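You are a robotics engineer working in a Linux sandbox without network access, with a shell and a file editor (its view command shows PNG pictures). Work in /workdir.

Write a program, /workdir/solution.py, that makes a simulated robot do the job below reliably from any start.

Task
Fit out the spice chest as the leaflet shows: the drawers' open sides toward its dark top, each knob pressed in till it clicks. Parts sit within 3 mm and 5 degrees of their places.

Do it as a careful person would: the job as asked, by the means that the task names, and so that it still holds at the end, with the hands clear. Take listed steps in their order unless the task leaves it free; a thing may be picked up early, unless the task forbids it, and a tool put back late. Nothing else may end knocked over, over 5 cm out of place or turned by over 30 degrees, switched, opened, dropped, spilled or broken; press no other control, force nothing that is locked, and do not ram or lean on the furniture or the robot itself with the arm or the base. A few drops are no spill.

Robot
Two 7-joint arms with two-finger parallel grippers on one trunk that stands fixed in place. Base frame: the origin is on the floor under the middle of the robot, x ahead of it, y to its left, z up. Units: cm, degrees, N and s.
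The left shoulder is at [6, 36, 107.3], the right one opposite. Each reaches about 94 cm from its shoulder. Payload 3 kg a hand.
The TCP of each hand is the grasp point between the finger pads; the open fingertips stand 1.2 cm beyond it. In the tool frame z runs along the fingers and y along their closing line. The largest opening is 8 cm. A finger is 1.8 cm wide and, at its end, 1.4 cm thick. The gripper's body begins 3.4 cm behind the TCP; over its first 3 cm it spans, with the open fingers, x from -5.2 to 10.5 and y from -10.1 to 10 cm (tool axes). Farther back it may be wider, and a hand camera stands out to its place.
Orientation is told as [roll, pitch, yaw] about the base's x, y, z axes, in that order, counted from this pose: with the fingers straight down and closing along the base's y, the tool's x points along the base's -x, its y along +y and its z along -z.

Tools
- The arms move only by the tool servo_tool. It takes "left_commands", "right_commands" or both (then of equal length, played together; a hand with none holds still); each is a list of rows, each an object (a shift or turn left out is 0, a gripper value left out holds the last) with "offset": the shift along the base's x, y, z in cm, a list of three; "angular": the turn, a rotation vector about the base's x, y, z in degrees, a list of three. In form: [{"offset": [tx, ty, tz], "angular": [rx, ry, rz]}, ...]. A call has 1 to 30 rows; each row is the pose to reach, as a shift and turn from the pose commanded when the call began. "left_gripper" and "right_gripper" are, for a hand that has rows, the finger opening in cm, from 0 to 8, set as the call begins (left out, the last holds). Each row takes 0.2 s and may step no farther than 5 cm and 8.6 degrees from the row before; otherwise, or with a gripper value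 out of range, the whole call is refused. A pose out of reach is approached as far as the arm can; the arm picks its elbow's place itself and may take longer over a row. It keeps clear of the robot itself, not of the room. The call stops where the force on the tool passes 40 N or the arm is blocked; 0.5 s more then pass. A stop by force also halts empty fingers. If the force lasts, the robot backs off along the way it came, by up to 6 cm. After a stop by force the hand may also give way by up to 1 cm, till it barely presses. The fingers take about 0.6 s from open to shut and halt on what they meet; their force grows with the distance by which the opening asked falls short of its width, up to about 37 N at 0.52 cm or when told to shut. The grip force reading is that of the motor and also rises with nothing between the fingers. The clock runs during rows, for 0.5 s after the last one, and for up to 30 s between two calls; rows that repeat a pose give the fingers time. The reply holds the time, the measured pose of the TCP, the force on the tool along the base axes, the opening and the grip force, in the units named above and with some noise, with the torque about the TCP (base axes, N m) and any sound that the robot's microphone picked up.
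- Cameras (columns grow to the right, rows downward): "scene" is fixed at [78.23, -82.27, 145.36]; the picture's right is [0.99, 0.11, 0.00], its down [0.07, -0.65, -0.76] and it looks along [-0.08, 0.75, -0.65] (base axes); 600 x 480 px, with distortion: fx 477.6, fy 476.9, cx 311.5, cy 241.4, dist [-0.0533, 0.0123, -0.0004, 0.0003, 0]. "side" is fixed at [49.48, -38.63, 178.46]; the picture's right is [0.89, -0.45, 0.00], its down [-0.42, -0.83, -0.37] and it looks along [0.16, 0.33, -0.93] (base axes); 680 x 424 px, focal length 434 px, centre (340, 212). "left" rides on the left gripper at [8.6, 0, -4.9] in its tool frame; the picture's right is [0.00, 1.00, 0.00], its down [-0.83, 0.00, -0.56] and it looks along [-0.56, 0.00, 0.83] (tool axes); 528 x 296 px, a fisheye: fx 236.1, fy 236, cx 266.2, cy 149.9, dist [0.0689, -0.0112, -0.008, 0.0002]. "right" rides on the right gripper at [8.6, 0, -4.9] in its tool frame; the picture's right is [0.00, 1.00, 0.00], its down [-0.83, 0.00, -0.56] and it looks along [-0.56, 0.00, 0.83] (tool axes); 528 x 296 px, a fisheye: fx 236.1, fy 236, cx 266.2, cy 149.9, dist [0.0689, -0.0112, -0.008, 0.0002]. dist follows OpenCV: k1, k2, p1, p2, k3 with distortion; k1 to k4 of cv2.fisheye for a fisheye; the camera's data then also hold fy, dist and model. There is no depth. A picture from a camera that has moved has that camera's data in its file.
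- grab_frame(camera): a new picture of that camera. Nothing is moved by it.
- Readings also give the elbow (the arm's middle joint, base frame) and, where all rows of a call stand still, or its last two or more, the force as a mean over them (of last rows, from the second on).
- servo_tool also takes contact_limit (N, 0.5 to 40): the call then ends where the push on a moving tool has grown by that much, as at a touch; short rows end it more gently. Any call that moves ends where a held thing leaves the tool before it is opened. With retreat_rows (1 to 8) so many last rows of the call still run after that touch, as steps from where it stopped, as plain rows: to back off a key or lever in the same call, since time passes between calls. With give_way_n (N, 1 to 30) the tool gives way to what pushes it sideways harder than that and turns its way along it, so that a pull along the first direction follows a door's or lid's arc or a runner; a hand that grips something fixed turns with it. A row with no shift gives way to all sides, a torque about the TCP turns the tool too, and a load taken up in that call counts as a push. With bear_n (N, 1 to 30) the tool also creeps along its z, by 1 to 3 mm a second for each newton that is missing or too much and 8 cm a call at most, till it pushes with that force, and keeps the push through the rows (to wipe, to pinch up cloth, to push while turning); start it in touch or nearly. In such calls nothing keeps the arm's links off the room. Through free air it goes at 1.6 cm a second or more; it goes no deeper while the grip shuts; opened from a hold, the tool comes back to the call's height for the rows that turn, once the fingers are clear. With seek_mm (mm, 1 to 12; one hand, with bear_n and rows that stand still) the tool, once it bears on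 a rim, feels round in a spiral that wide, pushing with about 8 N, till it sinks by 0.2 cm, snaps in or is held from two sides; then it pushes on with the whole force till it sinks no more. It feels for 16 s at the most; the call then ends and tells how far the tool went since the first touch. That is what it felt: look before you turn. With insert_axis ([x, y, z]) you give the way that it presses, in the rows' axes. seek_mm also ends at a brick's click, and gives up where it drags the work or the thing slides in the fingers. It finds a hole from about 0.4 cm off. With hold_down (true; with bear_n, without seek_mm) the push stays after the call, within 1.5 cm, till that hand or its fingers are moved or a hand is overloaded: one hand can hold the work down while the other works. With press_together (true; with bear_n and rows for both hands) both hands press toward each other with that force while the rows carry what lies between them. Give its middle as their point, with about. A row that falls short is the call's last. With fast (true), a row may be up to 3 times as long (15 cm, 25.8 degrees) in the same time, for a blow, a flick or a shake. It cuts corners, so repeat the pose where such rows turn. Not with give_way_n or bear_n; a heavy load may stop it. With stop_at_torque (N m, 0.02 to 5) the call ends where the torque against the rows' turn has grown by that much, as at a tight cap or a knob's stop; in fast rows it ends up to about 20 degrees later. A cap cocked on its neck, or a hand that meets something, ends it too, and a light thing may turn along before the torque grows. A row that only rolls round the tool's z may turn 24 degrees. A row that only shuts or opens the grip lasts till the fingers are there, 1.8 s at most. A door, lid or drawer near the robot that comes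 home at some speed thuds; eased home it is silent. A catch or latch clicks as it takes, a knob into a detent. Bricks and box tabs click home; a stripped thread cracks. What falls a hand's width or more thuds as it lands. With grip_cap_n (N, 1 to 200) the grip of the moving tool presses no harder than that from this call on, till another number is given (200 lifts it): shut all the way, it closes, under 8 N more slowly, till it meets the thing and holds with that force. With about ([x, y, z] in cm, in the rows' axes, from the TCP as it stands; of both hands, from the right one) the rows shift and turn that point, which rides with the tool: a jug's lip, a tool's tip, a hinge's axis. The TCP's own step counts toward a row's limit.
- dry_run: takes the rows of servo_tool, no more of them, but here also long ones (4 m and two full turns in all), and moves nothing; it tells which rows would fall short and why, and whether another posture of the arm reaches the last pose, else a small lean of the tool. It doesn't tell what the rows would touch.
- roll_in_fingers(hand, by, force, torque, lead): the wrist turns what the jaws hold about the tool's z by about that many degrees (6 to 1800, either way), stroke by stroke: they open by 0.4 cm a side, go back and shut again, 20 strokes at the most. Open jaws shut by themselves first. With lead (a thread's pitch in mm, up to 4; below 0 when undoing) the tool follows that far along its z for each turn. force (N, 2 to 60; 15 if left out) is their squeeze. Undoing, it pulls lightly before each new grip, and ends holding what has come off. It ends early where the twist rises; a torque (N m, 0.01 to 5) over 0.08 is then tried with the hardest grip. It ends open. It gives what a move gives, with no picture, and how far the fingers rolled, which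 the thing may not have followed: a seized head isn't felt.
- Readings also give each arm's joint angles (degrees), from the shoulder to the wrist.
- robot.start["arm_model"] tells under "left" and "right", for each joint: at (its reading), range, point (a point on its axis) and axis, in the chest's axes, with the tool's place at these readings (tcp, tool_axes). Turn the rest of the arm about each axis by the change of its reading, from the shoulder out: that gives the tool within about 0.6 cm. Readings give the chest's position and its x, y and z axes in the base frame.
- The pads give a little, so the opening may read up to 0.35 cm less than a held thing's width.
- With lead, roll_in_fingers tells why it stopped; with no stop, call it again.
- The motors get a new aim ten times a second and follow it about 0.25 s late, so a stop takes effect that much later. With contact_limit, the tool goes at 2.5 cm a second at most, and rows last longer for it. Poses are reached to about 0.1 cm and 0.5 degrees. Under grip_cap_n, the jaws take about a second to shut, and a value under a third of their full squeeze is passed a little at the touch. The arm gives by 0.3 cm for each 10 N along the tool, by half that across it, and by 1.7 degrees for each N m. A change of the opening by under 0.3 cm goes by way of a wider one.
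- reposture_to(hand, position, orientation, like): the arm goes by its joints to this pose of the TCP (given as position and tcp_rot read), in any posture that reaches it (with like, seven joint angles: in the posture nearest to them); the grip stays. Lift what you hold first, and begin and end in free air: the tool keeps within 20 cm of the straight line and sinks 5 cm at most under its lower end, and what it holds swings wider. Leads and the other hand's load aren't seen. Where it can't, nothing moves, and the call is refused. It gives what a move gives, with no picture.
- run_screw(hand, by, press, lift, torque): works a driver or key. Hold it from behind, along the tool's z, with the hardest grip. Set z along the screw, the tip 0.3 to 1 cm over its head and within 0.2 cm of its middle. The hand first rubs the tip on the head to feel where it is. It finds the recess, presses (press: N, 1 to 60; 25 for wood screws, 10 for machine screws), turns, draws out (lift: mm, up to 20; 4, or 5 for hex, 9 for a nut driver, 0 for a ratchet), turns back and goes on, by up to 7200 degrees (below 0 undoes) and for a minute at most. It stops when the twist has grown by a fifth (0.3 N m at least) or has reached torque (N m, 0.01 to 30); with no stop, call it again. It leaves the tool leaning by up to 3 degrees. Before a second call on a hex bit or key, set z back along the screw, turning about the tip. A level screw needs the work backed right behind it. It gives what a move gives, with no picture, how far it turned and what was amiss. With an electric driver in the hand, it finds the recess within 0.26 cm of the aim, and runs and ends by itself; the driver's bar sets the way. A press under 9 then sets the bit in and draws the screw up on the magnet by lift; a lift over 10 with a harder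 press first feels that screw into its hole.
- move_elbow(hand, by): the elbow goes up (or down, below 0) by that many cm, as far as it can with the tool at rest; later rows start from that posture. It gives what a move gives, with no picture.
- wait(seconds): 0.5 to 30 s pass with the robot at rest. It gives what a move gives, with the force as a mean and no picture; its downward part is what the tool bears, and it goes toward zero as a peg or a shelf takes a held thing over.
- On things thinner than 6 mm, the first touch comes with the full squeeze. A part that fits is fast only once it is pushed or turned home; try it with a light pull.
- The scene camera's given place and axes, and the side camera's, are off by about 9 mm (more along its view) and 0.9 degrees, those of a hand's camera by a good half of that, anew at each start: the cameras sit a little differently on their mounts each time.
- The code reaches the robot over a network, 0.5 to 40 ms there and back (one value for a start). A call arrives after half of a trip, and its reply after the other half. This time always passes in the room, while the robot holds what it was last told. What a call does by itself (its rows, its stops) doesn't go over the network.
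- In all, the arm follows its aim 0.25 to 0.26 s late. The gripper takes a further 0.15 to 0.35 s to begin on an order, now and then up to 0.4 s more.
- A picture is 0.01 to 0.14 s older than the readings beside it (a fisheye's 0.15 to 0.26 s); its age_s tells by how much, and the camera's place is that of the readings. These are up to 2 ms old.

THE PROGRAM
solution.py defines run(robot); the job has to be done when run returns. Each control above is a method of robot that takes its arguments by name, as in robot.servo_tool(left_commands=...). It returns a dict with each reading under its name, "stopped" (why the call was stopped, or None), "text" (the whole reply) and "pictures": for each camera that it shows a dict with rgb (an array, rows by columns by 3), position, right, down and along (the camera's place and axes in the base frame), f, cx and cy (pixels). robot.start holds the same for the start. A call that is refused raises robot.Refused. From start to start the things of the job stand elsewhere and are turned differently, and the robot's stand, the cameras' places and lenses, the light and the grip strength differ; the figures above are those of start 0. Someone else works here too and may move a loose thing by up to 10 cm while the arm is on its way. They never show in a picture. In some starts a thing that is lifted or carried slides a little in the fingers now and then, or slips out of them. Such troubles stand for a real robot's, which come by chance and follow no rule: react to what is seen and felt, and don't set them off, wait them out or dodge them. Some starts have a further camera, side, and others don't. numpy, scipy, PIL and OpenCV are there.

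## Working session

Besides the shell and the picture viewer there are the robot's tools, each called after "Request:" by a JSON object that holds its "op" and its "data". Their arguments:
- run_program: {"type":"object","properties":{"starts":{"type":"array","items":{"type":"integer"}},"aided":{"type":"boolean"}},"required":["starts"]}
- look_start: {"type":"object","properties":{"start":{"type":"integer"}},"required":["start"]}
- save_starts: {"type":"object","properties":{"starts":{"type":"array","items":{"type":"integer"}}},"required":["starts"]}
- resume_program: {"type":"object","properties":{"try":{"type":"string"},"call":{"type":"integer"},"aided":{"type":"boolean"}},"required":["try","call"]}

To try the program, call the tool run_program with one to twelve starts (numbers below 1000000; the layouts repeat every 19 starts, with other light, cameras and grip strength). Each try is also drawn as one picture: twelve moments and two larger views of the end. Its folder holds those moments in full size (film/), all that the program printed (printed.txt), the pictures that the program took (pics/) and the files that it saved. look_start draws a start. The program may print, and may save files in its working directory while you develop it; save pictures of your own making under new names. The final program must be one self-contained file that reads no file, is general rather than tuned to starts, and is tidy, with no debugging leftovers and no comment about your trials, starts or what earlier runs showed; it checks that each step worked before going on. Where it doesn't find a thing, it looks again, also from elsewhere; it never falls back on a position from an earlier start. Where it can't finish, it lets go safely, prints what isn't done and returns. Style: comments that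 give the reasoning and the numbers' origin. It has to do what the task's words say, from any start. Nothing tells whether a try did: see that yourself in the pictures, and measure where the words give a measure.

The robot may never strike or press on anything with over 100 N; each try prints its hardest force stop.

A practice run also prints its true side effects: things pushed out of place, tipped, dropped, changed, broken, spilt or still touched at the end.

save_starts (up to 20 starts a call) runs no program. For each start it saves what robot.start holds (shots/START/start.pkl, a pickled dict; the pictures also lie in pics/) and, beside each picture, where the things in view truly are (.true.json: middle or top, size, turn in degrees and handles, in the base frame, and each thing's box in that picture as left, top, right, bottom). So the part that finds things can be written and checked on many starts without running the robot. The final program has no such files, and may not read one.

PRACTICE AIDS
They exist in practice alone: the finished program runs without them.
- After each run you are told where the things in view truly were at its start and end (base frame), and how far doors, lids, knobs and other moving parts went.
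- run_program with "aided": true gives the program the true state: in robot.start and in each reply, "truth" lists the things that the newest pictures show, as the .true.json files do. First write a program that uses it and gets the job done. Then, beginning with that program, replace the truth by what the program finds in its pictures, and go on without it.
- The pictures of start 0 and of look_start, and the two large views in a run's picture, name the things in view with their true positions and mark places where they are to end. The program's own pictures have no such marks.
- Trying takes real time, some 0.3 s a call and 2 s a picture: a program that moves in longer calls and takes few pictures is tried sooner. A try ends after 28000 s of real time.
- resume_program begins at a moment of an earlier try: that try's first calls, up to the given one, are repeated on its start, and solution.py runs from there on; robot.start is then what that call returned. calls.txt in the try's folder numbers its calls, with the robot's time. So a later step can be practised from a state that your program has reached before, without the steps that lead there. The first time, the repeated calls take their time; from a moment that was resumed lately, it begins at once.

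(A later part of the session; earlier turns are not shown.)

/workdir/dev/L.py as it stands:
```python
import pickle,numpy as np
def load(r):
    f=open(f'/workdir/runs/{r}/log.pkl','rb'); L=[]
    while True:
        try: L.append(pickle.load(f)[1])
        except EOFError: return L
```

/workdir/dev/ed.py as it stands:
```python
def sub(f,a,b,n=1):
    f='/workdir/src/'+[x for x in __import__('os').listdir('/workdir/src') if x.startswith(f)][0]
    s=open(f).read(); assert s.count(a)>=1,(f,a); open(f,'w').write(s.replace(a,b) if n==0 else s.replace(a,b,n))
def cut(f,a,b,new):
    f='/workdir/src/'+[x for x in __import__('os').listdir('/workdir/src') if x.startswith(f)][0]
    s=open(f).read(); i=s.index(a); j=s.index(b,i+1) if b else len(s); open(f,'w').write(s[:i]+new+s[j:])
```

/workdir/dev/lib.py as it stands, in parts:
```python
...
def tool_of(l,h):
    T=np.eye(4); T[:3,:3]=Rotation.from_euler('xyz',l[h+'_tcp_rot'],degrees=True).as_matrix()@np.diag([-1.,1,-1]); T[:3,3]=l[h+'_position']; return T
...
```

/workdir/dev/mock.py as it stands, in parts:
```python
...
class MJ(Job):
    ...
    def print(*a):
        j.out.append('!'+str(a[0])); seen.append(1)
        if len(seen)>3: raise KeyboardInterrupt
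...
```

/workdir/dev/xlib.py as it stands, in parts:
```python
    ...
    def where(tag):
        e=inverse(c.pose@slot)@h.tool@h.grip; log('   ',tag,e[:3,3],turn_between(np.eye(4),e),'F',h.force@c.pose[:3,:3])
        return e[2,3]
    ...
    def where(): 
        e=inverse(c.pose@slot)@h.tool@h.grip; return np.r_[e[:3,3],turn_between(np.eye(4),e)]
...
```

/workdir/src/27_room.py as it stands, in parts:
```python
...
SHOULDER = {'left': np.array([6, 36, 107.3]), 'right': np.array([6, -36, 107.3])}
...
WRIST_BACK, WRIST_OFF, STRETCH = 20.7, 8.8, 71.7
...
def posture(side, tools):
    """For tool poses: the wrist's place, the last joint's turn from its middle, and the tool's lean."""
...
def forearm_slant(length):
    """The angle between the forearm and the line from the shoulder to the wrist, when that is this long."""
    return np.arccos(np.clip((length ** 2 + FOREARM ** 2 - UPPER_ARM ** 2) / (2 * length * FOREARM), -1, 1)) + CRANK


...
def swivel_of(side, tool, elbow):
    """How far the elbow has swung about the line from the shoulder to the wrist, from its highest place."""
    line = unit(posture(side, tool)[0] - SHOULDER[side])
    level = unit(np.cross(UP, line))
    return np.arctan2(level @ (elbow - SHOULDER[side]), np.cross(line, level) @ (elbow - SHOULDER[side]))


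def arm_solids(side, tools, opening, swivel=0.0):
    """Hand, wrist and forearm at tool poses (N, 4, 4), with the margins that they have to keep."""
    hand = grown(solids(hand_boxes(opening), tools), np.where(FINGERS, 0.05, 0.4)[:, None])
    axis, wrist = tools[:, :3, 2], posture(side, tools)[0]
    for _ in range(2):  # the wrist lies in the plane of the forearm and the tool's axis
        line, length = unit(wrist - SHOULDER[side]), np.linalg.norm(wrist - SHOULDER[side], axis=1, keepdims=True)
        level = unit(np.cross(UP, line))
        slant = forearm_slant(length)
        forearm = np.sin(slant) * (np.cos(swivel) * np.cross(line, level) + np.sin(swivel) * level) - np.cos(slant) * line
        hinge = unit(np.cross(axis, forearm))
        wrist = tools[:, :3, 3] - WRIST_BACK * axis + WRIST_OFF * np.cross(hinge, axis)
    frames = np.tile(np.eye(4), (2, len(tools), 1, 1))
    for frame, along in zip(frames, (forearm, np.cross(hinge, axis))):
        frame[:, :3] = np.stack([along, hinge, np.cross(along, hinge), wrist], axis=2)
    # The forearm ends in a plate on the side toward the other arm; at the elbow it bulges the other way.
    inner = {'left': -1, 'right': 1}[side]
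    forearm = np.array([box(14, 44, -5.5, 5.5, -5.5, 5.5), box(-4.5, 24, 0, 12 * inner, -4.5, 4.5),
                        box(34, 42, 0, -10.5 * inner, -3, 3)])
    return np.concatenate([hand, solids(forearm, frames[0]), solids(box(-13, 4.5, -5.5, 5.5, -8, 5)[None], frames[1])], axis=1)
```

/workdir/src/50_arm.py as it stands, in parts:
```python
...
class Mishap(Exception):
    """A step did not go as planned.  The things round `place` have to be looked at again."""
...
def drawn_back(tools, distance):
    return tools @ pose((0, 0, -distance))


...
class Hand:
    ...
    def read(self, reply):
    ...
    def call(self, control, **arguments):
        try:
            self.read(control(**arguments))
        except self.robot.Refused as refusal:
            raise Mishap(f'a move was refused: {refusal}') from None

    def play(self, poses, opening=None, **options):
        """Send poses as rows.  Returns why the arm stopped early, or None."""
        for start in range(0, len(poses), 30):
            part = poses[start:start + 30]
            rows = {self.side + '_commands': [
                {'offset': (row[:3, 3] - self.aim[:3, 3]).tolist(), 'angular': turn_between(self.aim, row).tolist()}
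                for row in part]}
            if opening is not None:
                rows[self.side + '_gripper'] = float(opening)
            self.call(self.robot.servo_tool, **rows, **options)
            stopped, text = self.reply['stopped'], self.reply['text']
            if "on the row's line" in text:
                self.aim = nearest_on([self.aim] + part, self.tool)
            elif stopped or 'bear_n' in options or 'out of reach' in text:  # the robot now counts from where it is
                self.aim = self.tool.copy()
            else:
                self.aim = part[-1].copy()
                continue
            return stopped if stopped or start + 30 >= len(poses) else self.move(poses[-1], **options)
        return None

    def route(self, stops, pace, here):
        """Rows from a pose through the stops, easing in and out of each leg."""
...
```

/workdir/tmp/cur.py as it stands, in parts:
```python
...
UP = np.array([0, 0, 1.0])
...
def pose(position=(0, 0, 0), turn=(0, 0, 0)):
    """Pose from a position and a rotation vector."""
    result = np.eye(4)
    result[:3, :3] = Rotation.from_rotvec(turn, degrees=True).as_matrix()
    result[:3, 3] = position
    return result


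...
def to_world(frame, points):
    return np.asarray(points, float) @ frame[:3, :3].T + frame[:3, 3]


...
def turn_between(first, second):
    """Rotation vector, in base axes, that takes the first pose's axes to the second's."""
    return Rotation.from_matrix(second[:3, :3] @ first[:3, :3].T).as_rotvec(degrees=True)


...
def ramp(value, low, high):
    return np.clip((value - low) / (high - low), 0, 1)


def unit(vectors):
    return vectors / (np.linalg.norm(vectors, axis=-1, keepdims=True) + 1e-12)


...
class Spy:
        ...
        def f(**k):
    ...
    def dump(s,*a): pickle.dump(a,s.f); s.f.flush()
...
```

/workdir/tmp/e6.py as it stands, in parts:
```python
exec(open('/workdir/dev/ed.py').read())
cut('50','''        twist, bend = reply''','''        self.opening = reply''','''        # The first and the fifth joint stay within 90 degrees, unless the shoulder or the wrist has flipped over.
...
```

```bash
cd /workdir && ls shots | head -3; cat > tmp/k.py <<'E'
exec(open('/workdir/dev/lib.py').read()); exec(open('/workdir/dev/L.py').read())
S=pickle.load(open(glob.glob('/workdir/shots/*/start.pkl')[0],'rb')); M=S['arm_model']
print({k:(type(v),) for k,v in M['right'].items()}); print(M['right'])
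E
python3 tmp/k.py | cut -c1-1500; grep -ln "arm_model" dev/*.py tmp/*.py
```

```text
0
1
10
{'at': (<class 'list'>,), 'range': (<class 'list'>,), 'point': (<class 'list'>,), 'axis': (<class 'list'>,), 'slides': (<class 'list'>,), 'tcp': (<class 'list'>,), 'tool_axes': (<class 'list'>,)}
{'at': [22.73, -2.61, 7.12, 121.16, 0.37, 61.42, 29.66], 'range': [[-164.0, 164.0], [-99.0, 99.0], [-164.0, 164.0], [6.0, 174.0], [-164.0, 164.0], [-33.0, 179.0], [-209.0, 119.0]], 'point': [[6.0, -36.0, 0.0], [6.0, -36.0, 0.0], [4.68, -36.55, 31.57], [11.82, -32.45, 31.94], [44.53, -13.76, 20.82], [44.53, -13.76, 20.82], [52.17, -9.41, 10.12]], 'axis': [[0.0, 0.0, 1.0], [-0.3863, 0.9224, 0.0], [-0.0419, -0.0176, 0.999], [-0.4976, 0.8674, -0.0056], [0.7631, 0.4347, -0.4783], [-0.495, 0.8689, 0.0], [0.0001, 0.0, -1.0]], 'slides': [False, False, False, False, False, False, False], 'tcp': [52.18, -9.4, 0.12], 'tool_axes': [[-1.0, -0.0001, -0.0001], [-0.0001, 1.0, 0.0], [0.0001, 0.0, -1.0]]}
dev/t16.py
tmp/k.py
```

```bash
cd /workdir && cat > tmp/k.py <<'E'
exec(open('/workdir/dev/lib.py').read()); exec(open('/workdir/dev/L.py').read())
S=pickle.load(open(glob.glob('/workdir/shots/*/start.pkl')[0],'rb')); M=S['arm_model']
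def fk(side,q):
    m=M[side]; T=np.eye(4); pts=[]; axs=[]
    for a,at,p,ax in zip(q,m['at'],m['point'],m['axis']):
        pts.append(to_world(T,p)+[0,0,107.3]); axs.append(T[:3,:3]@ax)
        T=T@pose(p)@pose(turn=(a-at)*np.array(ax))@pose(-np.array(p))
    return np.array(pts),np.array(axs),to_world(T,m['tcp'])+[0,0,107.3]
if __name__=='__main__':
  rows=[];seen=set()
  for r in sorted(glob.glob('/workdir/runs/0[12]*_start*')):
    r=os.path.basename(r)
    if r[:3] not in('014','017','020','024','025'): continue
    for p in load(r):
        if 'read' not in p: continue
        R=p['read']
        for s in('left','right'):
            q=R[s+'_joint angles']; key=(s,*np.round(np.array(q)/2))
            if key in seen: continue
            seen.add(key); rows.append((r,p['i'],s,np.array(q),tool_of(R,s),np.array(R[s+'_elbow'])))
  pickle.dump(rows,open('/workdir/tmp/arm.pkl','wb')); print(len(rows))
E
python3 tmp/k.py; cat > tmp/k2.py <<'E'
__name__='x'; exec(open('/workdir/tmp/k.py').read())
rows=pickle.load(open('/workdir/tmp/arm.pkl','rb')); out=[]
for r,i,s,q,T,el in rows:
    pts,axs,tcp=fk(s,q); sw=swivel_of(s,T,el)
    res=[]
    for w in (sw,0.):
        A=arm_solids(s,T[None],8.,w)[0]; f=A[-1]; wr=f[3]-np.array([-4.25,0,-1.5])@f[:3]
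        res+=[np.linalg.norm(wr-pts[4]),wr[2]-pts[4][2]]
    out.append([q[4],q[5],np.degrees(sw),posture(s,T)[2],np.linalg.norm(tcp-T[:3,3]),np.linalg.norm(posture(s,T)[0]-pts[4]),*res,T[2,3]])
O=np.array(out)
for lo,hi in((-40,-15),(-15,0),(0,10),(10,20),(20,35),(35,60),(60,200)):
    m=(O[:,1]>=lo)&(O[:,1]<hi)&(abs(O[:,0])<110)
    if m.any(): print(lo,hi,m.sum(),'posture',np.percentile(O[m,5],[50,95,100]).round(1),'solids',np.percentile(O[m,6],[50,95,100]).round(1),'sw0',np.percentile(O[m,8],[50,95,100]).round(1),'too high',O[m,9].max().round(1),'|j5|',np.percentile(abs(O[m,0]),[50,100]))
print('flipped',(abs(O[:,0])>=110).sum())
for k in np.flatnonzero(O[:,1]<8): print(rows[k][:3],O[k].round(1))
E
python3 tmp/k2.py | cut -c1-170 | head -70
```

```text
4655
-40 -15 10 posture [5.  7.6 7.7] solids [13.3 17.5 17.6] sw0 [ 9.8 15.2 15.5] too high 12.4 |j5| [22.9 45.2]
-15 0 12 posture [1.8 6.9 7.2] solids [2.4 6.5 7. ] sw0 [3.1 7.  7.1] too high 1.2 |j5| [14.05 51.  ]
0 10 24 posture [2.3 5.3 8.1] solids [1.9 4.  4.9] sw0 [2.3 5.9 6.3] too high 1.7 |j5| [17.55 65.9 ]
10 20 82 posture [ 2.2  6.8 10.7] solids [0.2 2.3 3.5] sw0 [1.5 5.8 9.3] too high 5.4 |j5| [18.85 89.9 ]
20 35 433 posture [1.8 6.2 8.3] solids [0.2 0.5 1.3] sw0 [ 0.9  2.8 11.2] too high 7.6 |j5| [16.  69.4]
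35 60 2688 posture [0.8 4.3 7.6] solids [0.1 0.3 0.9] sw0 [0.7 2.  4.4] too high 2.0 |j5| [ 9.4 67.3]
60 200 1403 posture [0.9 3.3 5.4] solids [0.1 0.2 1.1] sw0 [0.6 1.7 3.8] too high 1.7 |j5| [11.5 57.7]
flipped 3
('014_start0', 76, 'left') [-5.2  6.3 -0.1 29.8  0.1  0.6  1.1 -0.   1.1 -0.  99.6]
('014_start14', 48, 'left') [40.8  7.6 -1.9 30.   0.   5.   2.9 -1.   3.8 -1.2 96.9]
('014_start14', 54, 'left') [17.6  4.5  0.8 30.   0.1  2.3  3.6 -0.3  3.3 -0.3 96.6]
('014_start14', 93, 'left') [65.9  6.1 -2.3 36.8  0.1  8.1  4.9 -2.5  6.  -2.9 99. ]
('014_start7', 100, 'right') [35.7  5.8  1.8 29.9  0.1  4.4  3.9 -0.9  4.9 -1.1 96.8]
('017_start62', 62, 'left') [17.5  7.   2.1 29.9  0.1  2.3  2.  -0.3  1.3 -0.2 97. ]
('017_start64', 118, 'left') [ -8.9 -10.9   5.2  30.8   0.1   1.2   1.2   0.1   2.    0.1  82.5]
('017_start64', 119, 'left') [-10.6 -17.4   5.   31.2   0.1   1.5   2.2   0.2   4.2   0.6  75.7]
('017_start64', 120, 'right') [ 2.3  5.  11.7 29.9  0.1  0.1  0.1 -0.   2.3  0.5 94.6]
('017_start64', 122, 'right') [ 2.4  5.1 11.8 29.9  0.1  0.1  0.1  0.   2.3  0.6 94.6]
('017_start64', 127, 'left') [-44.9 -19.4  -1.1  38.4   0.1   7.1   9.2  -0.8   8.9  -0.9  82.9]
('017_start64', 128, 'left') [-34.8 -25.2  -5.3  38.3   0.1   6.4  13.2   1.7  10.7   0.2  75.8]
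('017_start65', 101, 'left') [-6.4 -7.1  1.3 31.1  0.1  0.8  0.9 -0.1  0.8 -0.1 82.6]
('017_start65', 102, 'left') [ -7.6 -12.8   1.   31.1   0.1   1.2   1.2  -0.1   1.3  -0.1  75.6]
('020_start69', 18, 'left') [-12.8   3.2  -8.1  22.3   0.1   1.9   1.8  -0.4   1.1   0.3  76.7]
('020_start70', 25, 'left') [ 19.   -6.3 -10.4  37.    0.1   2.3   2.6   0.2   3.2   0.3  92.2]
('020_start71', 56, 'right') [ 29.4 -14.    7.3  44.7   0.    3.9   4.6   0.    6.5   0.6  97.1]
('020_start71', 98, 'right') [-25.1 -26.   13.6  44.9   0.1   5.1  13.7   2.    3.6   2.   83.3]
('020_start71', 99, 'right') [-20.7 -30.9  17.6  44.9   0.1   5.   17.1   7.4  14.8  10.4  76.2]
('020_start71', 100, 'right') [ 41.8 -24.9  -6.9  44.7   0.1   7.7  13.3   0.6  10.7  -1.   82.5]
('020_start71', 102, 'right') [ 45.2 -19.9  -2.3  44.9   0.1   7.5   9.2  -1.6   8.6  -1.7  87.6]
('020_start71', 111, 'right') [-8.2 -0.2 13.7 29.9  0.1  1.5  4.2 -0.9  2.5  1.  89.2]
('020_start71', 113, 'right') [-7.  -3.4 15.5 29.9  0.1  1.4  1.6 -0.4  3.   1.2 86.3]
('020_start71', 132, 'left') [-15.8 -13.3   4.   31.1   0.1   2.1   2.2  -0.    3.2   0.1  82.5]
('020_start71', 133, 'left') [ -9.5 -19.6   3.4  31.    0.1   1.3   2.6   0.2   4.6   0.6  75.6]
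('020_start71', 134, 'left') [125.2 -31.7 -21.   45.    0.   16.3  17.2  -1.6  17.6   1.6  86. ]
('020_start73', 106, 'left') [-18.4   4.6  15.5  44.9   0.1   1.9   2.5   0.    1.   -0.1  84.1]
('020_start73', 107, 'left') [-19.3   3.6  18.2  44.9   0.1   1.8   3.4   0.3   0.2  -0.   77.1]
('020_start73', 108, 'left') [-21.8  -6.9   3.3  45.2   0.1   3.2   3.5  -0.5   3.2  -0.5  86.2]
('020_start74', 20, 'left') [-15.8   3.1 -10.4  22.6   0.1   2.4   2.2  -0.6   1.5   0.5  76.7]
('024_start79', 135, 'right') [28.6  3.2  3.7 30.   0.1  3.6  4.  -0.6  6.3 -0.5 91.8]
('025_start89', 20, 'left') [ 12.3  -6.1 -10.4  36.8   0.    1.3   1.6   0.2   2.3   0.3  92. ]
('025_start89', 69, 'right') [  2.  -26.8  15.   52.6   0.1   0.3  17.5  13.7  13.8  10.2  83.7]
('025_start89', 70, 'right') [  4.5 -29.3  16.1  54.8   0.    0.2  17.6  14.   15.5  12.4  82.1]
('025_start89', 73, 'right') [-50.7  -1.1  -4.7  37.8   0.1   6.7   6.   -2.1   6.9  -2.2  84.2]
('025_start89', 74, 'right') [-51.   -5.9  -0.1  37.3   0.1   7.2   7.   -2.5   7.1  -2.5  77.2]
('025_start91', 28, 'right') [41.3  7.1 -5.3 22.6  0.1  5.4  1.8 -0.7  0.4 -0.2 78.9]
('025_start93', 17, 'left') [-16.5   7.8  -7.3  22.6   0.1   2.3   0.5  -0.1   1.3   0.4  83.4]
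('025_start93', 18, 'left') [-15.5   1.4  -9.7  22.6   0.    2.3   3.3  -0.8   0.9   0.3  76.9]
('025_start93', 99, 'left') [-34.6   6.8   1.   30.    0.    4.3   2.8  -0.8   3.2  -0.9  94.7]
```

```bash
cd /workdir && grep -h "leant\|blocked" runs/0*_start*/log.txt | sed 's/.* o [0-9.]* //' | sed 's/[0-9]\+/N/g' | sort | uniq -c | sort -rn | cut -c1-330 | head; cat > tmp/e.py <<'E'
exec(open('/workdir/dev/ed.py').read())
cut('27','''    axis, wrist = tools[:, :3, 2], posture(side, tools)[0]''','''    # The forearm ends in a plate''','''    axis, wrist = tools[:, :3, 2], posture(side, tools)[0]
    back = tools[:, :3, 3] - WRIST_BACK * axis
    inward = unit(wrist - back)
    for _ in range(2):
        line, length = unit(wrist - SHOULDER[side]), np.linalg.norm(wrist - SHOULDER[side], axis=1, keepdims=True)
        level = unit(np.cross(UP, line))
        slant = forearm_slant(length)
        forearm = np.sin(slant) * (np.cos(swivel) * np.cross(line, level) + np.sin(swivel) * level) - np.cos(slant) * line
        # The wrist lies in the plane of the forearm and the tool's axis, and stays on its side of that
        # axis even where the tool points higher than the forearm.
        aside = np.cross(np.cross(axis, forearm), axis)
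        aside = unit(aside * np.sign((aside * inward).sum(axis=1, keepdims=True)) + EPS * inward)
        wrist = back + WRIST_OFF * aside
    frames = np.tile(np.eye(4), (2, len(tools), 1, 1))
    for frame, along in zip(frames, (forearm, aside)):
        third = unit(np.cross(along, np.cross(axis, aside)))
        frame[:, :3] = np.stack([along, np.cross(third, along), third, wrist], axis=2)
''')
E
python3 tmp/e.py; sed -n '/^def arm_solids/,$p' src/27_room.py | tail -14; for e in 0.0 0.05 0.15; do echo EPS $e; sed "s/^rows=pickle/EPS=$e\nrows=pickle/; /^for k in np.flat/d" tmp/k2.py > tmp/k3.py; python3 tmp/k3.py | cut -c1-150; done
```

```text
     19 ELBOW [N.N, N.N, N.N] ['the left forearm leant on something, up to N N']
      4 ['the right forearm leant on something, up to N N', 'stopped in row N (right hand): the arm was blocked (forearm on something outside); the commanded pose is now the measured one']
      3 ['the right forearm leant on something, up to N N']
      3 ELBOW [N.N, N.N, N.N] ['the left forearm leant on something, up to N N', 'stopped in row N (left hand): the arm was blocked (forearm on something outside); the commanded pose is now the measured one']
      2 ['the left forearm leant on something, up to N N']
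      2 !! MISHAP put_down the left hand did not arrive: stopped in row N (left hand): the arm was blocked (forearm on something outside); the commanded pose is now the measured one None
      1 ['the right forearm leant on something, up to N N', 'hardest press of base, trunk or arm so far: N N', 'stops so far: N', 'stopped in row N (right hand): the arm was blocked (forearm on the other arm); the commanded pose is now the measured one']
      1 ['the left forearm leant on something, up to N N', 'stops so far: N', 'stopped in row N (left hand): the arm was blocked; the commanded pose is now the measured one']
      1 ['the left forearm leant on something, up to N N', 'stops so far: N', 'stopped in row N (left hand): the arm was blocked (forearm on something outside); the commanded pose is now the measured one']
      1 ['hardest press of base, trunk or arm so far: N N', 'stops so far: N', 'stopped in row N (left hand): the arm was blocked (arm near the other arm); the commanded pose is now the measured one']
        aside = np.cross(np.cross(axis, forearm), axis)
        aside = unit(aside * np.sign((aside * inward).sum(axis=1, keepdims=True)) + EPS * inward)
        wrist = back + WRIST_OFF * aside
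    frames = np.tile(np.eye(4), (2, len(tools), 1, 1))
    for frame, along in zip(frames, (forearm, aside)):
        third = unit(np.cross(along, np.cross(axis, aside)))
        frame[:, :3] = np.stack([along, np.cross(third, along), third, wrist], axis=2)
    # The forearm ends in a plate on the side toward the other arm; at the elbow it bulges the other way.
    inner = {'left': -1, 'right': 1}[side]
    forearm = np.array([box(14, 44, -5.5, 5.5, -5.5, 5.5), box(-4.5, 24, 0, 12 * inner, -4.5, 4.5),
                        box(34, 42, 0, -10.5 * inner, -3, 3)])
    return np.concatenate([hand, solids(forearm, frames[0]), solids(box(-13, 4.5, -5.5, 5.5, -8, 5)[None], frames[1])], axis=1)


EPS 0.0
EPS 0.05
EPS 0.15Traceback (most recent call last):
  File "/workdir/tmp/k3.py", line 1, in <module>
    __name__='x'; exec(open('/workdir/tmp/k.py').read())
                  ~~~~^^^^^^^^^^^^^^^^^^^^^^^^^^^^^^^^^^
  File "<string>", line 1, in <module>
  File "<string>", line 4, in <module>
  File "/workdir/src/60_grips.py", line 88, in <module>
    TAKEN = {side: grown(arm_solids(other, np.array([shifted(PARKED[other], -drop * UP) for drop in (0, 8)]), 8.0), 2.0).reshape(-1, 5, 3)
                         ~~~~~~~~~~^^^^^^^^^^^^^^^^^^^^^^^^^^^^^^^^^^^^^^^^^^^^^^^^^^^^^^^^^^^^^^^^^^^^^^^^^^^^^^^
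  File "/workdir/src/27_room.py", line 133, in arm_solids
    aside = unit(aside * np.sign((aside * inward).sum(axis=1, keepdims=True)) + EPS * inward)
                                                                                ^^^
NameError: name 'EPS' is not defined
Traceback (most recent call last):
  File "/workdir/tmp/k3.py", line 1, in <module>
    __name__='x'; exec(open('/workdir/tmp/k.py').read())
                  ~~~~^^^^^^^^^^^^^^^^^^^^^^^^^^^^^^^^^^
  File "<string>", line 1, in <module>
  File "<string>", line 4, in <module>
  File "/workdir/src/60_grips.py", line 88, in <module>
    TAKEN = {side: grown(arm_solids(other, np.array([shifted(PARKED[other], -drop * UP) for drop in (0, 8)]), 8.0), 2.0).reshape(-1, 5, 3)
                         ~~~~~~~~~~^^^^^^^^^^^^^^^^^^^^^^^^^^^^^^^^^^^^^^^^^^^^^^^^^^^^^^^^^^^^^^^^^^^^^^^^^^^^^^^
  File "/workdir/src/27_room.py", line 133, in arm_solids
    aside = unit(aside * np.sign((aside * inward).sum(axis=1, keepdims=True)) + EPS * inward)
                                                                                ^^^
NameError: name 'EPS' is not defined
Traceback (most recent call last):
  File "/workdir/tmp/k3.py", line 1, in <module>
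    __name__='x'; exec(open('/workdir/tmp/k.py').read())
                  ~~~~^^^^^^^^^^^^^^^^^^^^^^^^^^^^^^^^^^
  File "<string>", line 1, in <module>
  File "<string>", line 4, in <module>
  File "/workdir/src/60_grips.py", line 88, in <module>
    TAKEN = {side: grown(arm_solids(other, np.array([shifted(PARKED[other], -drop * UP) for drop in (0, 8)]), 8.0), 2.0).reshape(-1, 5, 3)
                         ~~~~~~~~~~^^^^^^^^^^^^^^^^^^^^^^^^^^^^^^^^^^^^^^^^^^^^^^^^^^^^^^^^^^^^^^^^^^^^^^^^^^^^^^^
  File "/workdir/src/27_room.py", line 133, in arm_solids
    aside = unit(aside * np.sign((aside * inward).sum(axis=1, keepdims=True)) + EPS * inward)
                                                                                ^^^
NameError: name 'EPS' is not defined
```

```bash
cd /workdir && for e in 0.0 0.05 0.15; do echo EPS $e; (echo "EPS=$e"; sed "/^for k in np.flat/d" tmp/k2.py) > tmp/k3.py; python3 tmp/k3.py | cut -c1-150; done; grep -l "leant" runs/0*_start*/log.txt; grep -h "leant" runs/017_start*/log.txt | sed 's/  */ /g; s/\[ /[/g' | cut -c1-200
```

```text
EPS 0.0
-40 -15 10 posture [5.  7.6 7.7] solids [2.  4.5 4.9] sw0 [4.7 6.4 6.5] too high 0.1 |j5| [22.9 45.2]
-15 0 12 posture [1.8 6.9 7.2] solids [ 3.8 10.4 13.8] sw0 [ 5.7 14.8 16.2] too high 4.6 |j5| [14.05 51.  ]
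0 10 24 posture [2.3 5.3 8.1] solids [1.9 3.9 4. ] sw0 [2.3 4.8 6.3] too high 2.0 |j5| [17.55 65.9 ]
10 20 82 posture [ 2.2  6.8 10.7] solids [ 0.2  2.1 17.3] sw0 [ 1.5  6.4 17.3] too high 5.4 |j5| [18.85 89.9 ]
20 35 433 posture [1.8 6.2 8.3] solids [0.2 0.5 1.3] sw0 [ 0.9  2.8 11.2] too high 7.6 |j5| [16.  69.4]
35 60 2688 posture [0.8 4.3 7.6] solids [0.1 0.3 0.9] sw0 [0.7 2.  4.4] too high 2.0 |j5| [ 9.4 67.3]
60 200 1403 posture [0.9 3.3 5.4] solids [0.1 0.2 1.1] sw0 [0.6 1.7 3.8] too high 1.7 |j5| [11.5 57.7]
flipped 3
EPS 0.05
-40 -15 10 posture [5.  7.6 7.7] solids [2.3 5.  5.3] sw0 [5.  6.3 6.4] too high 0.0 |j5| [22.9 45.2]
-15 0 12 posture [1.8 6.9 7.2] solids [ 3.4  8.8 12.1] sw0 [ 4.9 12.8 13.8] too high 4.4 |j5| [14.05 51.  ]
0 10 24 posture [2.3 5.3 8.1] solids [1.1 3.  3. ] sw0 [2.2 4.3 4.5] too high 1.8 |j5| [17.55 65.9 ]
10 20 82 posture [ 2.2  6.8 10.7] solids [ 0.2  1.9 17. ] sw0 [ 1.4  5.6 16.9] too high 5.2 |j5| [18.85 89.9 ]
20 35 433 posture [1.8 6.2 8.3] solids [0.1 0.8 1.7] sw0 [ 1.   2.7 11. ] too high 7.4 |j5| [16.  69.4]
35 60 2688 posture [0.8 4.3 7.6] solids [0.1 0.2 0.8] sw0 [0.7 2.  4.4] too high 1.9 |j5| [ 9.4 67.3]
60 200 1403 posture [0.9 3.3 5.4] solids [0.1 0.2 1.1] sw0 [0.5 1.7 3.8] too high 1.6 |j5| [11.5 57.7]
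flipped 3
EPS 0.15
-40 -15 10 posture [5.  7.6 7.7] solids [2.8 5.6 5.9] sw0 [5.4 6.5 6.5] too high 0.0 |j5| [22.9 45.2]
-15 0 12 posture [1.8 6.9 7.2] solids [ 2.3 11.4 12.5] sw0 [ 3.2 10.6 10.7] too high 3.0 |j5| [14.05 51.  ]
0 10 24 posture [2.3 5.3 8.1] solids [ 0.5  2.2 15.2] sw0 [ 2.1  4.1 14.9] too high 1.4 |j5| [17.55 65.9 ]
10 20 82 posture [ 2.2  6.8 10.7] solids [ 0.3  2.4 16.7] sw0 [ 1.3  5.2 16.6] too high 5.0 |j5| [18.85 89.9 ]
20 35 433 posture [1.8 6.2 8.3] solids [0.1 1.2 2.3] sw0 [ 1.2  2.8 10.6] too high 7.1 |j5| [16.  69.4]
35 60 2688 posture [0.8 4.3 7.6] solids [0.1 0.5 1.4] sw0 [0.7 2.  4.4] too high 1.7 |j5| [ 9.4 67.3]
60 200 1403 posture [0.9 3.3 5.4] solids [0.1 0.3 1. ] sw0 [0.5 1.7 3.8] too high 1.5 |j5| [11.5 57.7]
flipped 3
runs/014_start0/log.txt
runs/014_start14/log.txt
runs/014_start7/log.txt
runs/016_start43/log.txt
runs/017_start57/log.txt
runs/017_start64/log.txt
runs/018_start0/log.txt
runs/025_start89/log.txt
#628 1043.0 l n14 [56.24 37.14 102.39] [-0.2 0. -1.8] F [-0.4 -0.6 0.6] o 3.3 ELBOW [11.46, 42.92, 138.66] ['the left forearm leant on something, up to 34 N', 'stopped in row 14 (left hand): the arm w
#629 1043.7 l n1 [56.26 37.24 102.34] [-0.2 0.1 -1.8] F [-0.3 -0.2 -0.4] o 3.3 ELBOW [11.46, 42.92, 138.66] ['the left forearm leant on something, up to 17 N']
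#669 1064.5 l n21 [73.8 38.33 82.19] [19.8 23.6 -153.6] F [-0.3 0.7 0. ] o 1.77 ELBOW [30.94, 47.17, 125.2] ['the left forearm leant on something, up to 34 N', 'stopped in row 8 (left hand): the arm w
#670 1066.4 l n20 [74.17 37.08 84.94] [29.3 10.7 -131.2] F [-0.1 -0.6 -0.4] o 1.77 ELBOW [29.78, 47.69, 126.06] ['the left forearm leant on something, up to 12 N', 'stopped in row 7 (left hand): the a
#671 1071.9 r n21 [54.11 -49.8 102.92] [0.3 0.2 -0.3] F [-0.8 0.6 0.4] o 8.0 ELBOW [29.78, 47.69, 126.06] ['the left forearm leant on something, up to 15 N']
#672 1078.6 l n30 [75.44 31.65 81.09] [-0.2 -37.5 45.1] F [0.1 0.9 0.3] o 1.77 ['the left forearm leant on something, up to 9 N']
```

```bash
cd /workdir && cat > tmp/e.py <<'E'
exec(open('/workdir/dev/ed.py').read())
cut('27','''    back = tools[:, :3, 3] - WRIST_BACK * axis
    inward = unit(wrist - back)''','''    frames = np.tile(np.eye(4), (2,''','''    for _ in range(2):
        line, length = unit(wrist - SHOULDER[side]), np.linalg.norm(wrist - SHOULDER[side], axis=1, keepdims=True)
        level = unit(np.cross(UP, line))
        slant, above = forearm_slant(length), np.cos(swivel) * np.cross(line, level) + np.sin(swivel) * level
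        forearm, elbow = np.sin(slant) * above - np.cos(slant) * line, np.cross(above, line)
        # The wrist bends in the plane of the forearm and the tool's axis.  Its hinge points as nearly as
        # it can like the elbow's, so where the tool points higher than the forearm, it bends backward.
        hinge = np.cross(axis, forearm)
        aside = unit(np.cross(hinge * np.where((hinge * elbow).sum(axis=1, keepdims=True) > -TH, 1, -1) + EPS * elbow, axis))
        wrist = tools[:, :3, 3] - WRIST_BACK * axis + WRIST_OFF * aside
''')
E
python3 tmp/e.py; for e in "0.05;TH=0" "0.1;TH=0" "0.1;TH=0.05" "0.15;TH=0.1"; do echo EPS $e; (echo "EPS=$e"; sed "/^for k in np.flat/d" tmp/k2.py) > tmp/k3.py; python3 tmp/k3.py | cut -c1-150 | head -6; done
```

```text
EPS 0.05;TH=0
-40 -15 10 posture [5.  7.6 7.7] solids [2.2 4.9 5.3] sw0 [4.9 6.3 6.4] too high 0.0 |j5| [22.9 45.2]
-15 0 12 posture [1.8 6.9 7.2] solids [ 3.2 13.7 15.6] sw0 [ 5.  13.  13.9] too high 4.4 |j5| [14.05 51.  ]
0 10 24 posture [2.3 5.3 8.1] solids [1.3 3.2 3.4] sw0 [2.3 4.3 4.3] too high 1.8 |j5| [17.55 65.9 ]
10 20 82 posture [ 2.2  6.8 10.7] solids [ 0.2  2.1 17.1] sw0 [ 1.3  5.8 17. ] too high 5.2 |j5| [18.85 89.9 ]
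20 35 433 posture [1.8 6.2 8.3] solids [0.1 0.8 1.8] sw0 [ 1.   2.7 11. ] too high 7.4 |j5| [16.  69.4]
35 60 2688 posture [0.8 4.3 7.6] solids [0.1 0.2 0.9] sw0 [0.7 2.  4.4] too high 1.9 |j5| [ 9.4 67.3]
EPS 0.1;TH=0
-40 -15 10 posture [5.  7.6 7.7] solids [2.3 5.2 5.5] sw0 [5.1 6.3 6.3] too high 0.0 |j5| [22.9 45.2]
-15 0 12 posture [1.8 6.9 7.2] solids [ 2.8 12.6 14.1] sw0 [ 4.  11.6 12.1] too high 4.1 |j5| [14.05 51.  ]
0 10 24 posture [2.3 5.3 8.1] solids [1.  2.7 3. ] sw0 [2.4 3.8 4. ] too high 1.5 |j5| [17.55 65.9 ]
10 20 82 posture [ 2.2  6.8 10.7] solids [ 0.3  2.7 17.1] sw0 [ 1.3  5.5 16.6] too high 5.0 |j5| [18.85 89.9 ]
20 35 433 posture [1.8 6.2 8.3] solids [0.1 1.2 2.2] sw0 [ 1.1  2.7 10.7] too high 7.2 |j5| [16.  69.4]
35 60 2688 posture [0.8 4.3 7.6] solids [0.1 0.3 1.2] sw0 [0.7 2.  4.4] too high 1.8 |j5| [ 9.4 67.3]
EPS 0.1;TH=0.05
-40 -15 10 posture [5.  7.6 7.7] solids [2.3 5.2 5.5] sw0 [5.1 6.3 6.3] too high 0.0 |j5| [22.9 45.2]
-15 0 12 posture [1.8 6.9 7.2] solids [ 2.3  8.1 11.3] sw0 [ 2.8 11.6 12.1] too high 4.1 |j5| [14.05 51.  ]
0 10 24 posture [2.3 5.3 8.1] solids [1.  2.7 3. ] sw0 [2.4 3.8 4. ] too high 1.5 |j5| [17.55 65.9 ]
10 20 82 posture [ 2.2  6.8 10.7] solids [ 0.3  2.4 16.8] sw0 [ 1.3  5.5 16.6] too high 5.0 |j5| [18.85 89.9 ]
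20 35 433 posture [1.8 6.2 8.3] solids [0.1 1.2 2.2] sw0 [ 1.1  2.7 10.7] too high 7.2 |j5| [16.  69.4]
35 60 2688 posture [0.8 4.3 7.6] solids [0.1 0.3 1.2] sw0 [0.7 2.  4.4] too high 1.8 |j5| [ 9.4 67.3]
EPS 0.15;TH=0.1
-40 -15 10 posture [5.  7.6 7.7] solids [2.4 5.4 5.7] sw0 [5.3 6.4 6.4] too high 0.0 |j5| [22.9 45.2]
-15 0 12 posture [1.8 6.9 7.2] solids [ 2.2  8.  10.7] sw0 [ 2.1 11.6 12.2] too high 4.9 |j5| [14.05 51.  ]
0 10 24 posture [2.3 5.3 8.1] solids [0.9 2.8 5.8] sw0 [2.3 3.7 6.5] too high 1.3 |j5| [17.55 65.9 ]
10 20 82 posture [ 2.2  6.8 10.7] solids [0.5 2.1 3.5] sw0 [1.3 4.9 8.4] too high 4.8 |j5| [18.85 89.9 ]
20 35 433 posture [1.8 6.2 8.3] solids [0.2 1.4 2.7] sw0 [ 1.2  2.8 10.4] too high 6.9 |j5| [16.  69.4]
35 60 2688 posture [0.8 4.3 7.6] solids [0.1 0.5 1.4] sw0 [0.7 2.  4.4] too high 1.8 |j5| [ 9.4 67.3]
```

```bash
cd /workdir && cat > tmp/e.py <<'E'
exec(open('/workdir/dev/ed.py').read())
cut('27','''        # The wrist bends in the plane''','''        wrist = tools[:, :3, 3] - WRIST_BACK * axis + WRIST_OFF''','''        # The wrist's hinge is square to the forearm and the tool's axis.  Where these are nearly in line
        # it stays like the elbow's, and where the tool points higher still, the wrist bends backward.
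        hinge = np.cross(axis, forearm)
        bent = ramp(np.linalg.norm(hinge, axis=1, keepdims=True), LO, HI)
        hinge = unit(hinge) * np.where((hinge * elbow).sum(axis=1, keepdims=True) > -0.1, 1, -1)
        aside = unit(np.cross(bent * hinge + (1 - bent) * elbow, axis))
''')
E
python3 tmp/e.py; for e in "LO=0.1;HI=0.35" "LO=0.15;HI=0.3" "LO=0.15;HI=0.45"; do echo $e; (echo "$e"; sed "/^for k in np.flat/d" tmp/k2.py) > tmp/k3.py; python3 tmp/k3.py | cut -c1-150 | head -6; done
```

```text
LO=0.1;HI=0.35
-40 -15 10 posture [5.  7.6 7.7] solids [2.  5.  5.3] sw0 [4.9 6.4 6.5] too high 0.0 |j5| [22.9 45.2]
-15 0 12 posture [1.8 6.9 7.2] solids [2.  7.8 9.4] sw0 [0.8 7.8 9.4] too high 0.1 |j5| [14.05 51.  ]
0 10 24 posture [2.3 5.3 8.1] solids [2.3 4.  8.5] sw0 [1.6 4.5 8.8] too high 1.7 |j5| [17.55 65.9 ]
10 20 82 posture [ 2.2  6.8 10.7] solids [0.3 2.9 3.7] sw0 [1.5 5.8 9.3] too high 5.4 |j5| [18.85 89.9 ]
20 35 433 posture [1.8 6.2 8.3] solids [0.2 0.5 1.3] sw0 [ 0.9  2.8 11.2] too high 7.6 |j5| [16.  69.4]
35 60 2688 posture [0.8 4.3 7.6] solids [0.1 0.3 0.9] sw0 [0.7 2.  4.4] too high 2.0 |j5| [ 9.4 67.3]
LO=0.15;HI=0.3
-40 -15 10 posture [5.  7.6 7.7] solids [2.  4.5 4.9] sw0 [4.7 6.4 6.5] too high 0.1 |j5| [22.9 45.2]
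-15 0 12 posture [1.8 6.9 7.2] solids [1.9 7.6 8.8] sw0 [1.  7.9 8.8] too high 0.2 |j5| [14.05 51.  ]
0 10 24 posture [2.3 5.3 8.1] solids [2.4 4.8 9.8] sw0 [2.  5.  9.2] too high 1.7 |j5| [17.55 65.9 ]
10 20 82 posture [ 2.2  6.8 10.7] solids [0.3 2.4 3.7] sw0 [1.6 5.8 9.3] too high 5.4 |j5| [18.85 89.9 ]
20 35 433 posture [1.8 6.2 8.3] solids [0.2 0.5 1.3] sw0 [ 0.9  2.8 11.2] too high 7.6 |j5| [16.  69.4]
35 60 2688 posture [0.8 4.3 7.6] solids [0.1 0.3 0.9] sw0 [0.7 2.  4.4] too high 2.0 |j5| [ 9.4 67.3]
LO=0.15;HI=0.45
-40 -15 10 posture [5.  7.6 7.7] solids [2.1 5.8 6. ] sw0 [5.4 6.5 6.7] too high 0.0 |j5| [22.9 45.2]
-15 0 12 posture [1.8 6.9 7.2] solids [2.  7.6 8.3] sw0 [1.1 7.7 8.3] too high 0.0 |j5| [14.05 51.  ]
0 10 24 posture [2.3 5.3 8.1] solids [2.4 4.7 8. ] sw0 [2.4 4.8 7.9] too high 1.4 |j5| [17.55 65.9 ]
10 20 82 posture [ 2.2  6.8 10.7] solids [0.9 3.8 5.7] sw0 [1.5 5.9 9.3] too high 5.4 |j5| [18.85 89.9 ]
20 35 433 posture [1.8 6.2 8.3] solids [0.2 0.6 2.1] sw0 [ 0.9  2.8 11.2] too high 7.6 |j5| [16.  69.4]
35 60 2688 posture [0.8 4.3 7.6] solids [0.1 0.3 0.9] sw0 [0.7 2.  4.4] too high 2.0 |j5| [ 9.4 67.3]
```

```bash
cd /workdir && cat > tmp/e.py <<'E'
exec(open('/workdir/dev/ed.py').read())
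sub('27',"keepdims=True), LO, HI)","keepdims=True), 0.1, 0.35)")
cut('50','''    def play(self, poses''','''            stopped, text = self.reply''','''    def send(self, poses, opening=None, **options):
        rows = {self.side + '_commands': [
            {'offset': (row[:3, 3] - self.aim[:3, 3]).tolist(), 'angular': turn_between(self.aim, row).tolist()}
            for row in poses]}
        if opening is not None:
            rows[self.side + '_gripper'] = float(opening)
        self.call(self.robot.servo_tool, **rows, **options)

    def back_out(self, path):
        """A link of the arm has met something, which the force on the tool does not show: go back a
        few rows along the path at once."""
        passed = np.linalg.norm((np.array(path) - self.tool) * [10, 10, 10, 1], axis=(1, 2)).argmin()
        self.failures.append(path[-1])
        self.aim = self.tool.copy()
        self.send(self.route([path[max(0, passed - 4)]], 0.8, self.aim)[:30])
        self.aim = self.tool.copy()
        raise Mishap(f'the {self.side} arm has touched something', drawn_back(self.tool, 12)[:3, 3])

    def play(self, poses, opening=None, **options):
        """Send poses as rows.  Returns why the arm stopped early, or None."""
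        for start in range(0, len(poses), 30):
            part = poses[start:start + 30]
            self.send(part, opening, **options)
''')
sub('50','''            if "on the row's line" in text:''','''            if stopped and 'leant on' in text:
                self.back_out([self.aim] + part)
            if "on the row's line" in text:''')
E
python3 tmp/e.py; cat >> tmp/k2.py <<'E'
print('low and too high'); 
for k in np.flatnonzero((O[:,9]>1.5)&(O[:,10]<88)): print(rows[k][:3],O[k].round(1))
E
sed -i '/^for k in np.flatnonzero(O\[:,1\]<8)/d' tmp/k2.py; python3 tmp/k2.py | tail -n +8 | cut -c1-150; sed -n '/^def arm_solids/,$p' src/27_room.py; sed -n '/    def call/,/    def route/p' src/50_arm.py
```

```text
flipped 3
low and too high
('014_start14', 112, 'right') [18.4 57.8 46.3 29.9  0.1  0.9  0.1 -0.   3.9  1.9 83.9]
('014_start14', 113, 'right') [20.1 53.4 48.4 29.9  0.1  0.9  0.3 -0.2  3.9  1.9 76.8]
('014_start14', 114, 'right') [13.7 16.5 29.8 30.1  0.1  0.9  0.4  0.1  5.9  2.6 85.9]
('017_start60', 26, 'right') [ -5.9  17.9 -23.5  22.3   0.    0.1   0.3   0.1   5.1   1.9  78.8]
('017_start60', 28, 'right') [ -3.4  22.8 -23.2  22.3   0.1   0.1   0.   -0.    4.5   1.7  83.8]
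('017_start62', 20, 'right') [  6.5   8.5 -19.7  22.4   0.    1.4   0.6  -0.2   4.6   1.7  78.5]
('017_start62', 21, 'right') [  8.5  13.6 -17.9  22.4   0.1   1.6   0.3  -0.1   3.9   1.5  83.2]
('017_start64', 129, 'left') [ 38.9  15.7 -52.1  37.4   0.1   3.3   0.4   0.1   9.3   5.4  81.1]
('017_start64', 130, 'left') [ 36.4  18.9 -50.7  37.4   0.1   3.    0.1   0.1   8.8   5.1  86.2]
('017_start65', 103, 'left') [ 63.5  27.8 -77.6  45.    0.1   5.1   0.5   0.2  11.2   7.6  86. ]
('020_start71', 134, 'left') [125.2 -31.7 -21.   45.    0.   16.3  16.6  -3.1  17.2   3.3  86. ]
def arm_solids(side, tools, opening, swivel=0.0):
    """Hand, wrist and forearm at tool poses (N, 4, 4), with the margins that they have to keep."""
    hand = grown(solids(hand_boxes(opening), tools), np.where(FINGERS, 0.05, 0.4)[:, None])
    axis, wrist = tools[:, :3, 2], posture(side, tools)[0]
    for _ in range(2):
        line, length = unit(wrist - SHOULDER[side]), np.linalg.norm(wrist - SHOULDER[side], axis=1, keepdims=True)
        level = unit(np.cross(UP, line))
        slant, above = forearm_slant(length), np.cos(swivel) * np.cross(line, level) + np.sin(swivel) * level
        forearm, elbow = np.sin(slant) * above - np.cos(slant) * line, np.cross(above, line)
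        # The wrist's hinge is square to the forearm and the tool's axis.  Where these are nearly in line
        # it stays like the elbow's, and where the tool points higher still, the wrist bends backward.
        hinge = np.cross(axis, forearm)
        bent = ramp(np.linalg.norm(hinge, axis=1, keepdims=True), 0.1, 0.35)
        hinge = unit(hinge) * np.where((hinge * elbow).sum(axis=1, keepdims=True) > -0.1, 1, -1)
        aside = unit(np.cross(bent * hinge + (1 - bent) * elbow, axis))
        wrist = tools[:, :3, 3] - WRIST_BACK * axis + WRIST_OFF * aside
    frames = np.tile(np.eye(4), (2, len(tools), 1, 1))
    for frame, along in zip(frames, (forearm, aside)):
        third = unit(np.cross(along, np.cross(axis, aside)))
        frame[:, :3] = np.stack([along, np.cross(third, along), third, wrist], axis=2)
    # The forearm ends in a plate on the side toward the other arm; at the elbow it bulges the other way.
    inner = {'left': -1, 'right': 1}[side]
    forearm = np.array([box(14, 44, -5.5, 5.5, -5.5, 5.5), box(-4.5, 24, 0, 12 * inner, -4.5, 4.5),
                        box(34, 42, 0, -10.5 * inner, -3, 3)])
    return np.concatenate([hand, solids(forearm, frames[0]), solids(box(-13, 4.5, -5.5, 5.5, -8, 5)[None], frames[1])], axis=1)


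    def call(self, control, **arguments):
        try:
            self.read(control(**arguments))
        except self.robot.Refused as refusal:
            raise Mishap(f'a move was refused: {refusal}') from None

    def send(self, poses, opening=None, **options):
        rows = {self.side + '_commands': [
            {'offset': (row[:3, 3] - self.aim[:3, 3]).tolist(), 'angular': turn_between(self.aim, row).tolist()}
            for row in poses]}
        if opening is not None:
            rows[self.side + '_gripper'] = float(opening)
        self.call(self.robot.servo_tool, **rows, **options)

    def back_out(self, path):
        """A link of the arm has met something, which the force on the tool does not show: go back a
        few rows along the path at once."""
        passed = np.linalg.norm((np.array(path) - self.tool) * [10, 10, 10, 1], axis=(1, 2)).argmin()
        self.failures.append(path[-1])
        self.aim = self.tool.copy()
        self.send(self.route([path[max(0, passed - 4)]], 0.8, self.aim)[:30])
        self.aim = self.tool.copy()
        raise Mishap(f'the {self.side} arm has touched something', drawn_back(self.tool, 12)[:3, 3])

    def play(self, poses, opening=None, **options):
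        """Send poses as rows.  Returns why the arm stopped early, or None."""
        for start in range(0, len(poses), 30):
            part = poses[start:start + 30]
            self.send(part, opening, **options)
            stopped, text = self.reply['stopped'], self.reply['text']
            if stopped and 'leant on' in text:
                self.back_out([self.aim] + part)
            if "on the row's line" in text:
                self.aim = nearest_on([self.aim] + part, self.tool)
            elif stopped or 'bear_n' in options or 'out of reach' in text:  # the robot now counts from where it is
                self.aim = self.tool.copy()
            else:
                self.aim = part[-1].copy()
                continue
            return stopped if stopped or start + 30 >= len(poses) else self.move(poses[-1], **options)
        return None

    def route(self, stops, pace, here):
```

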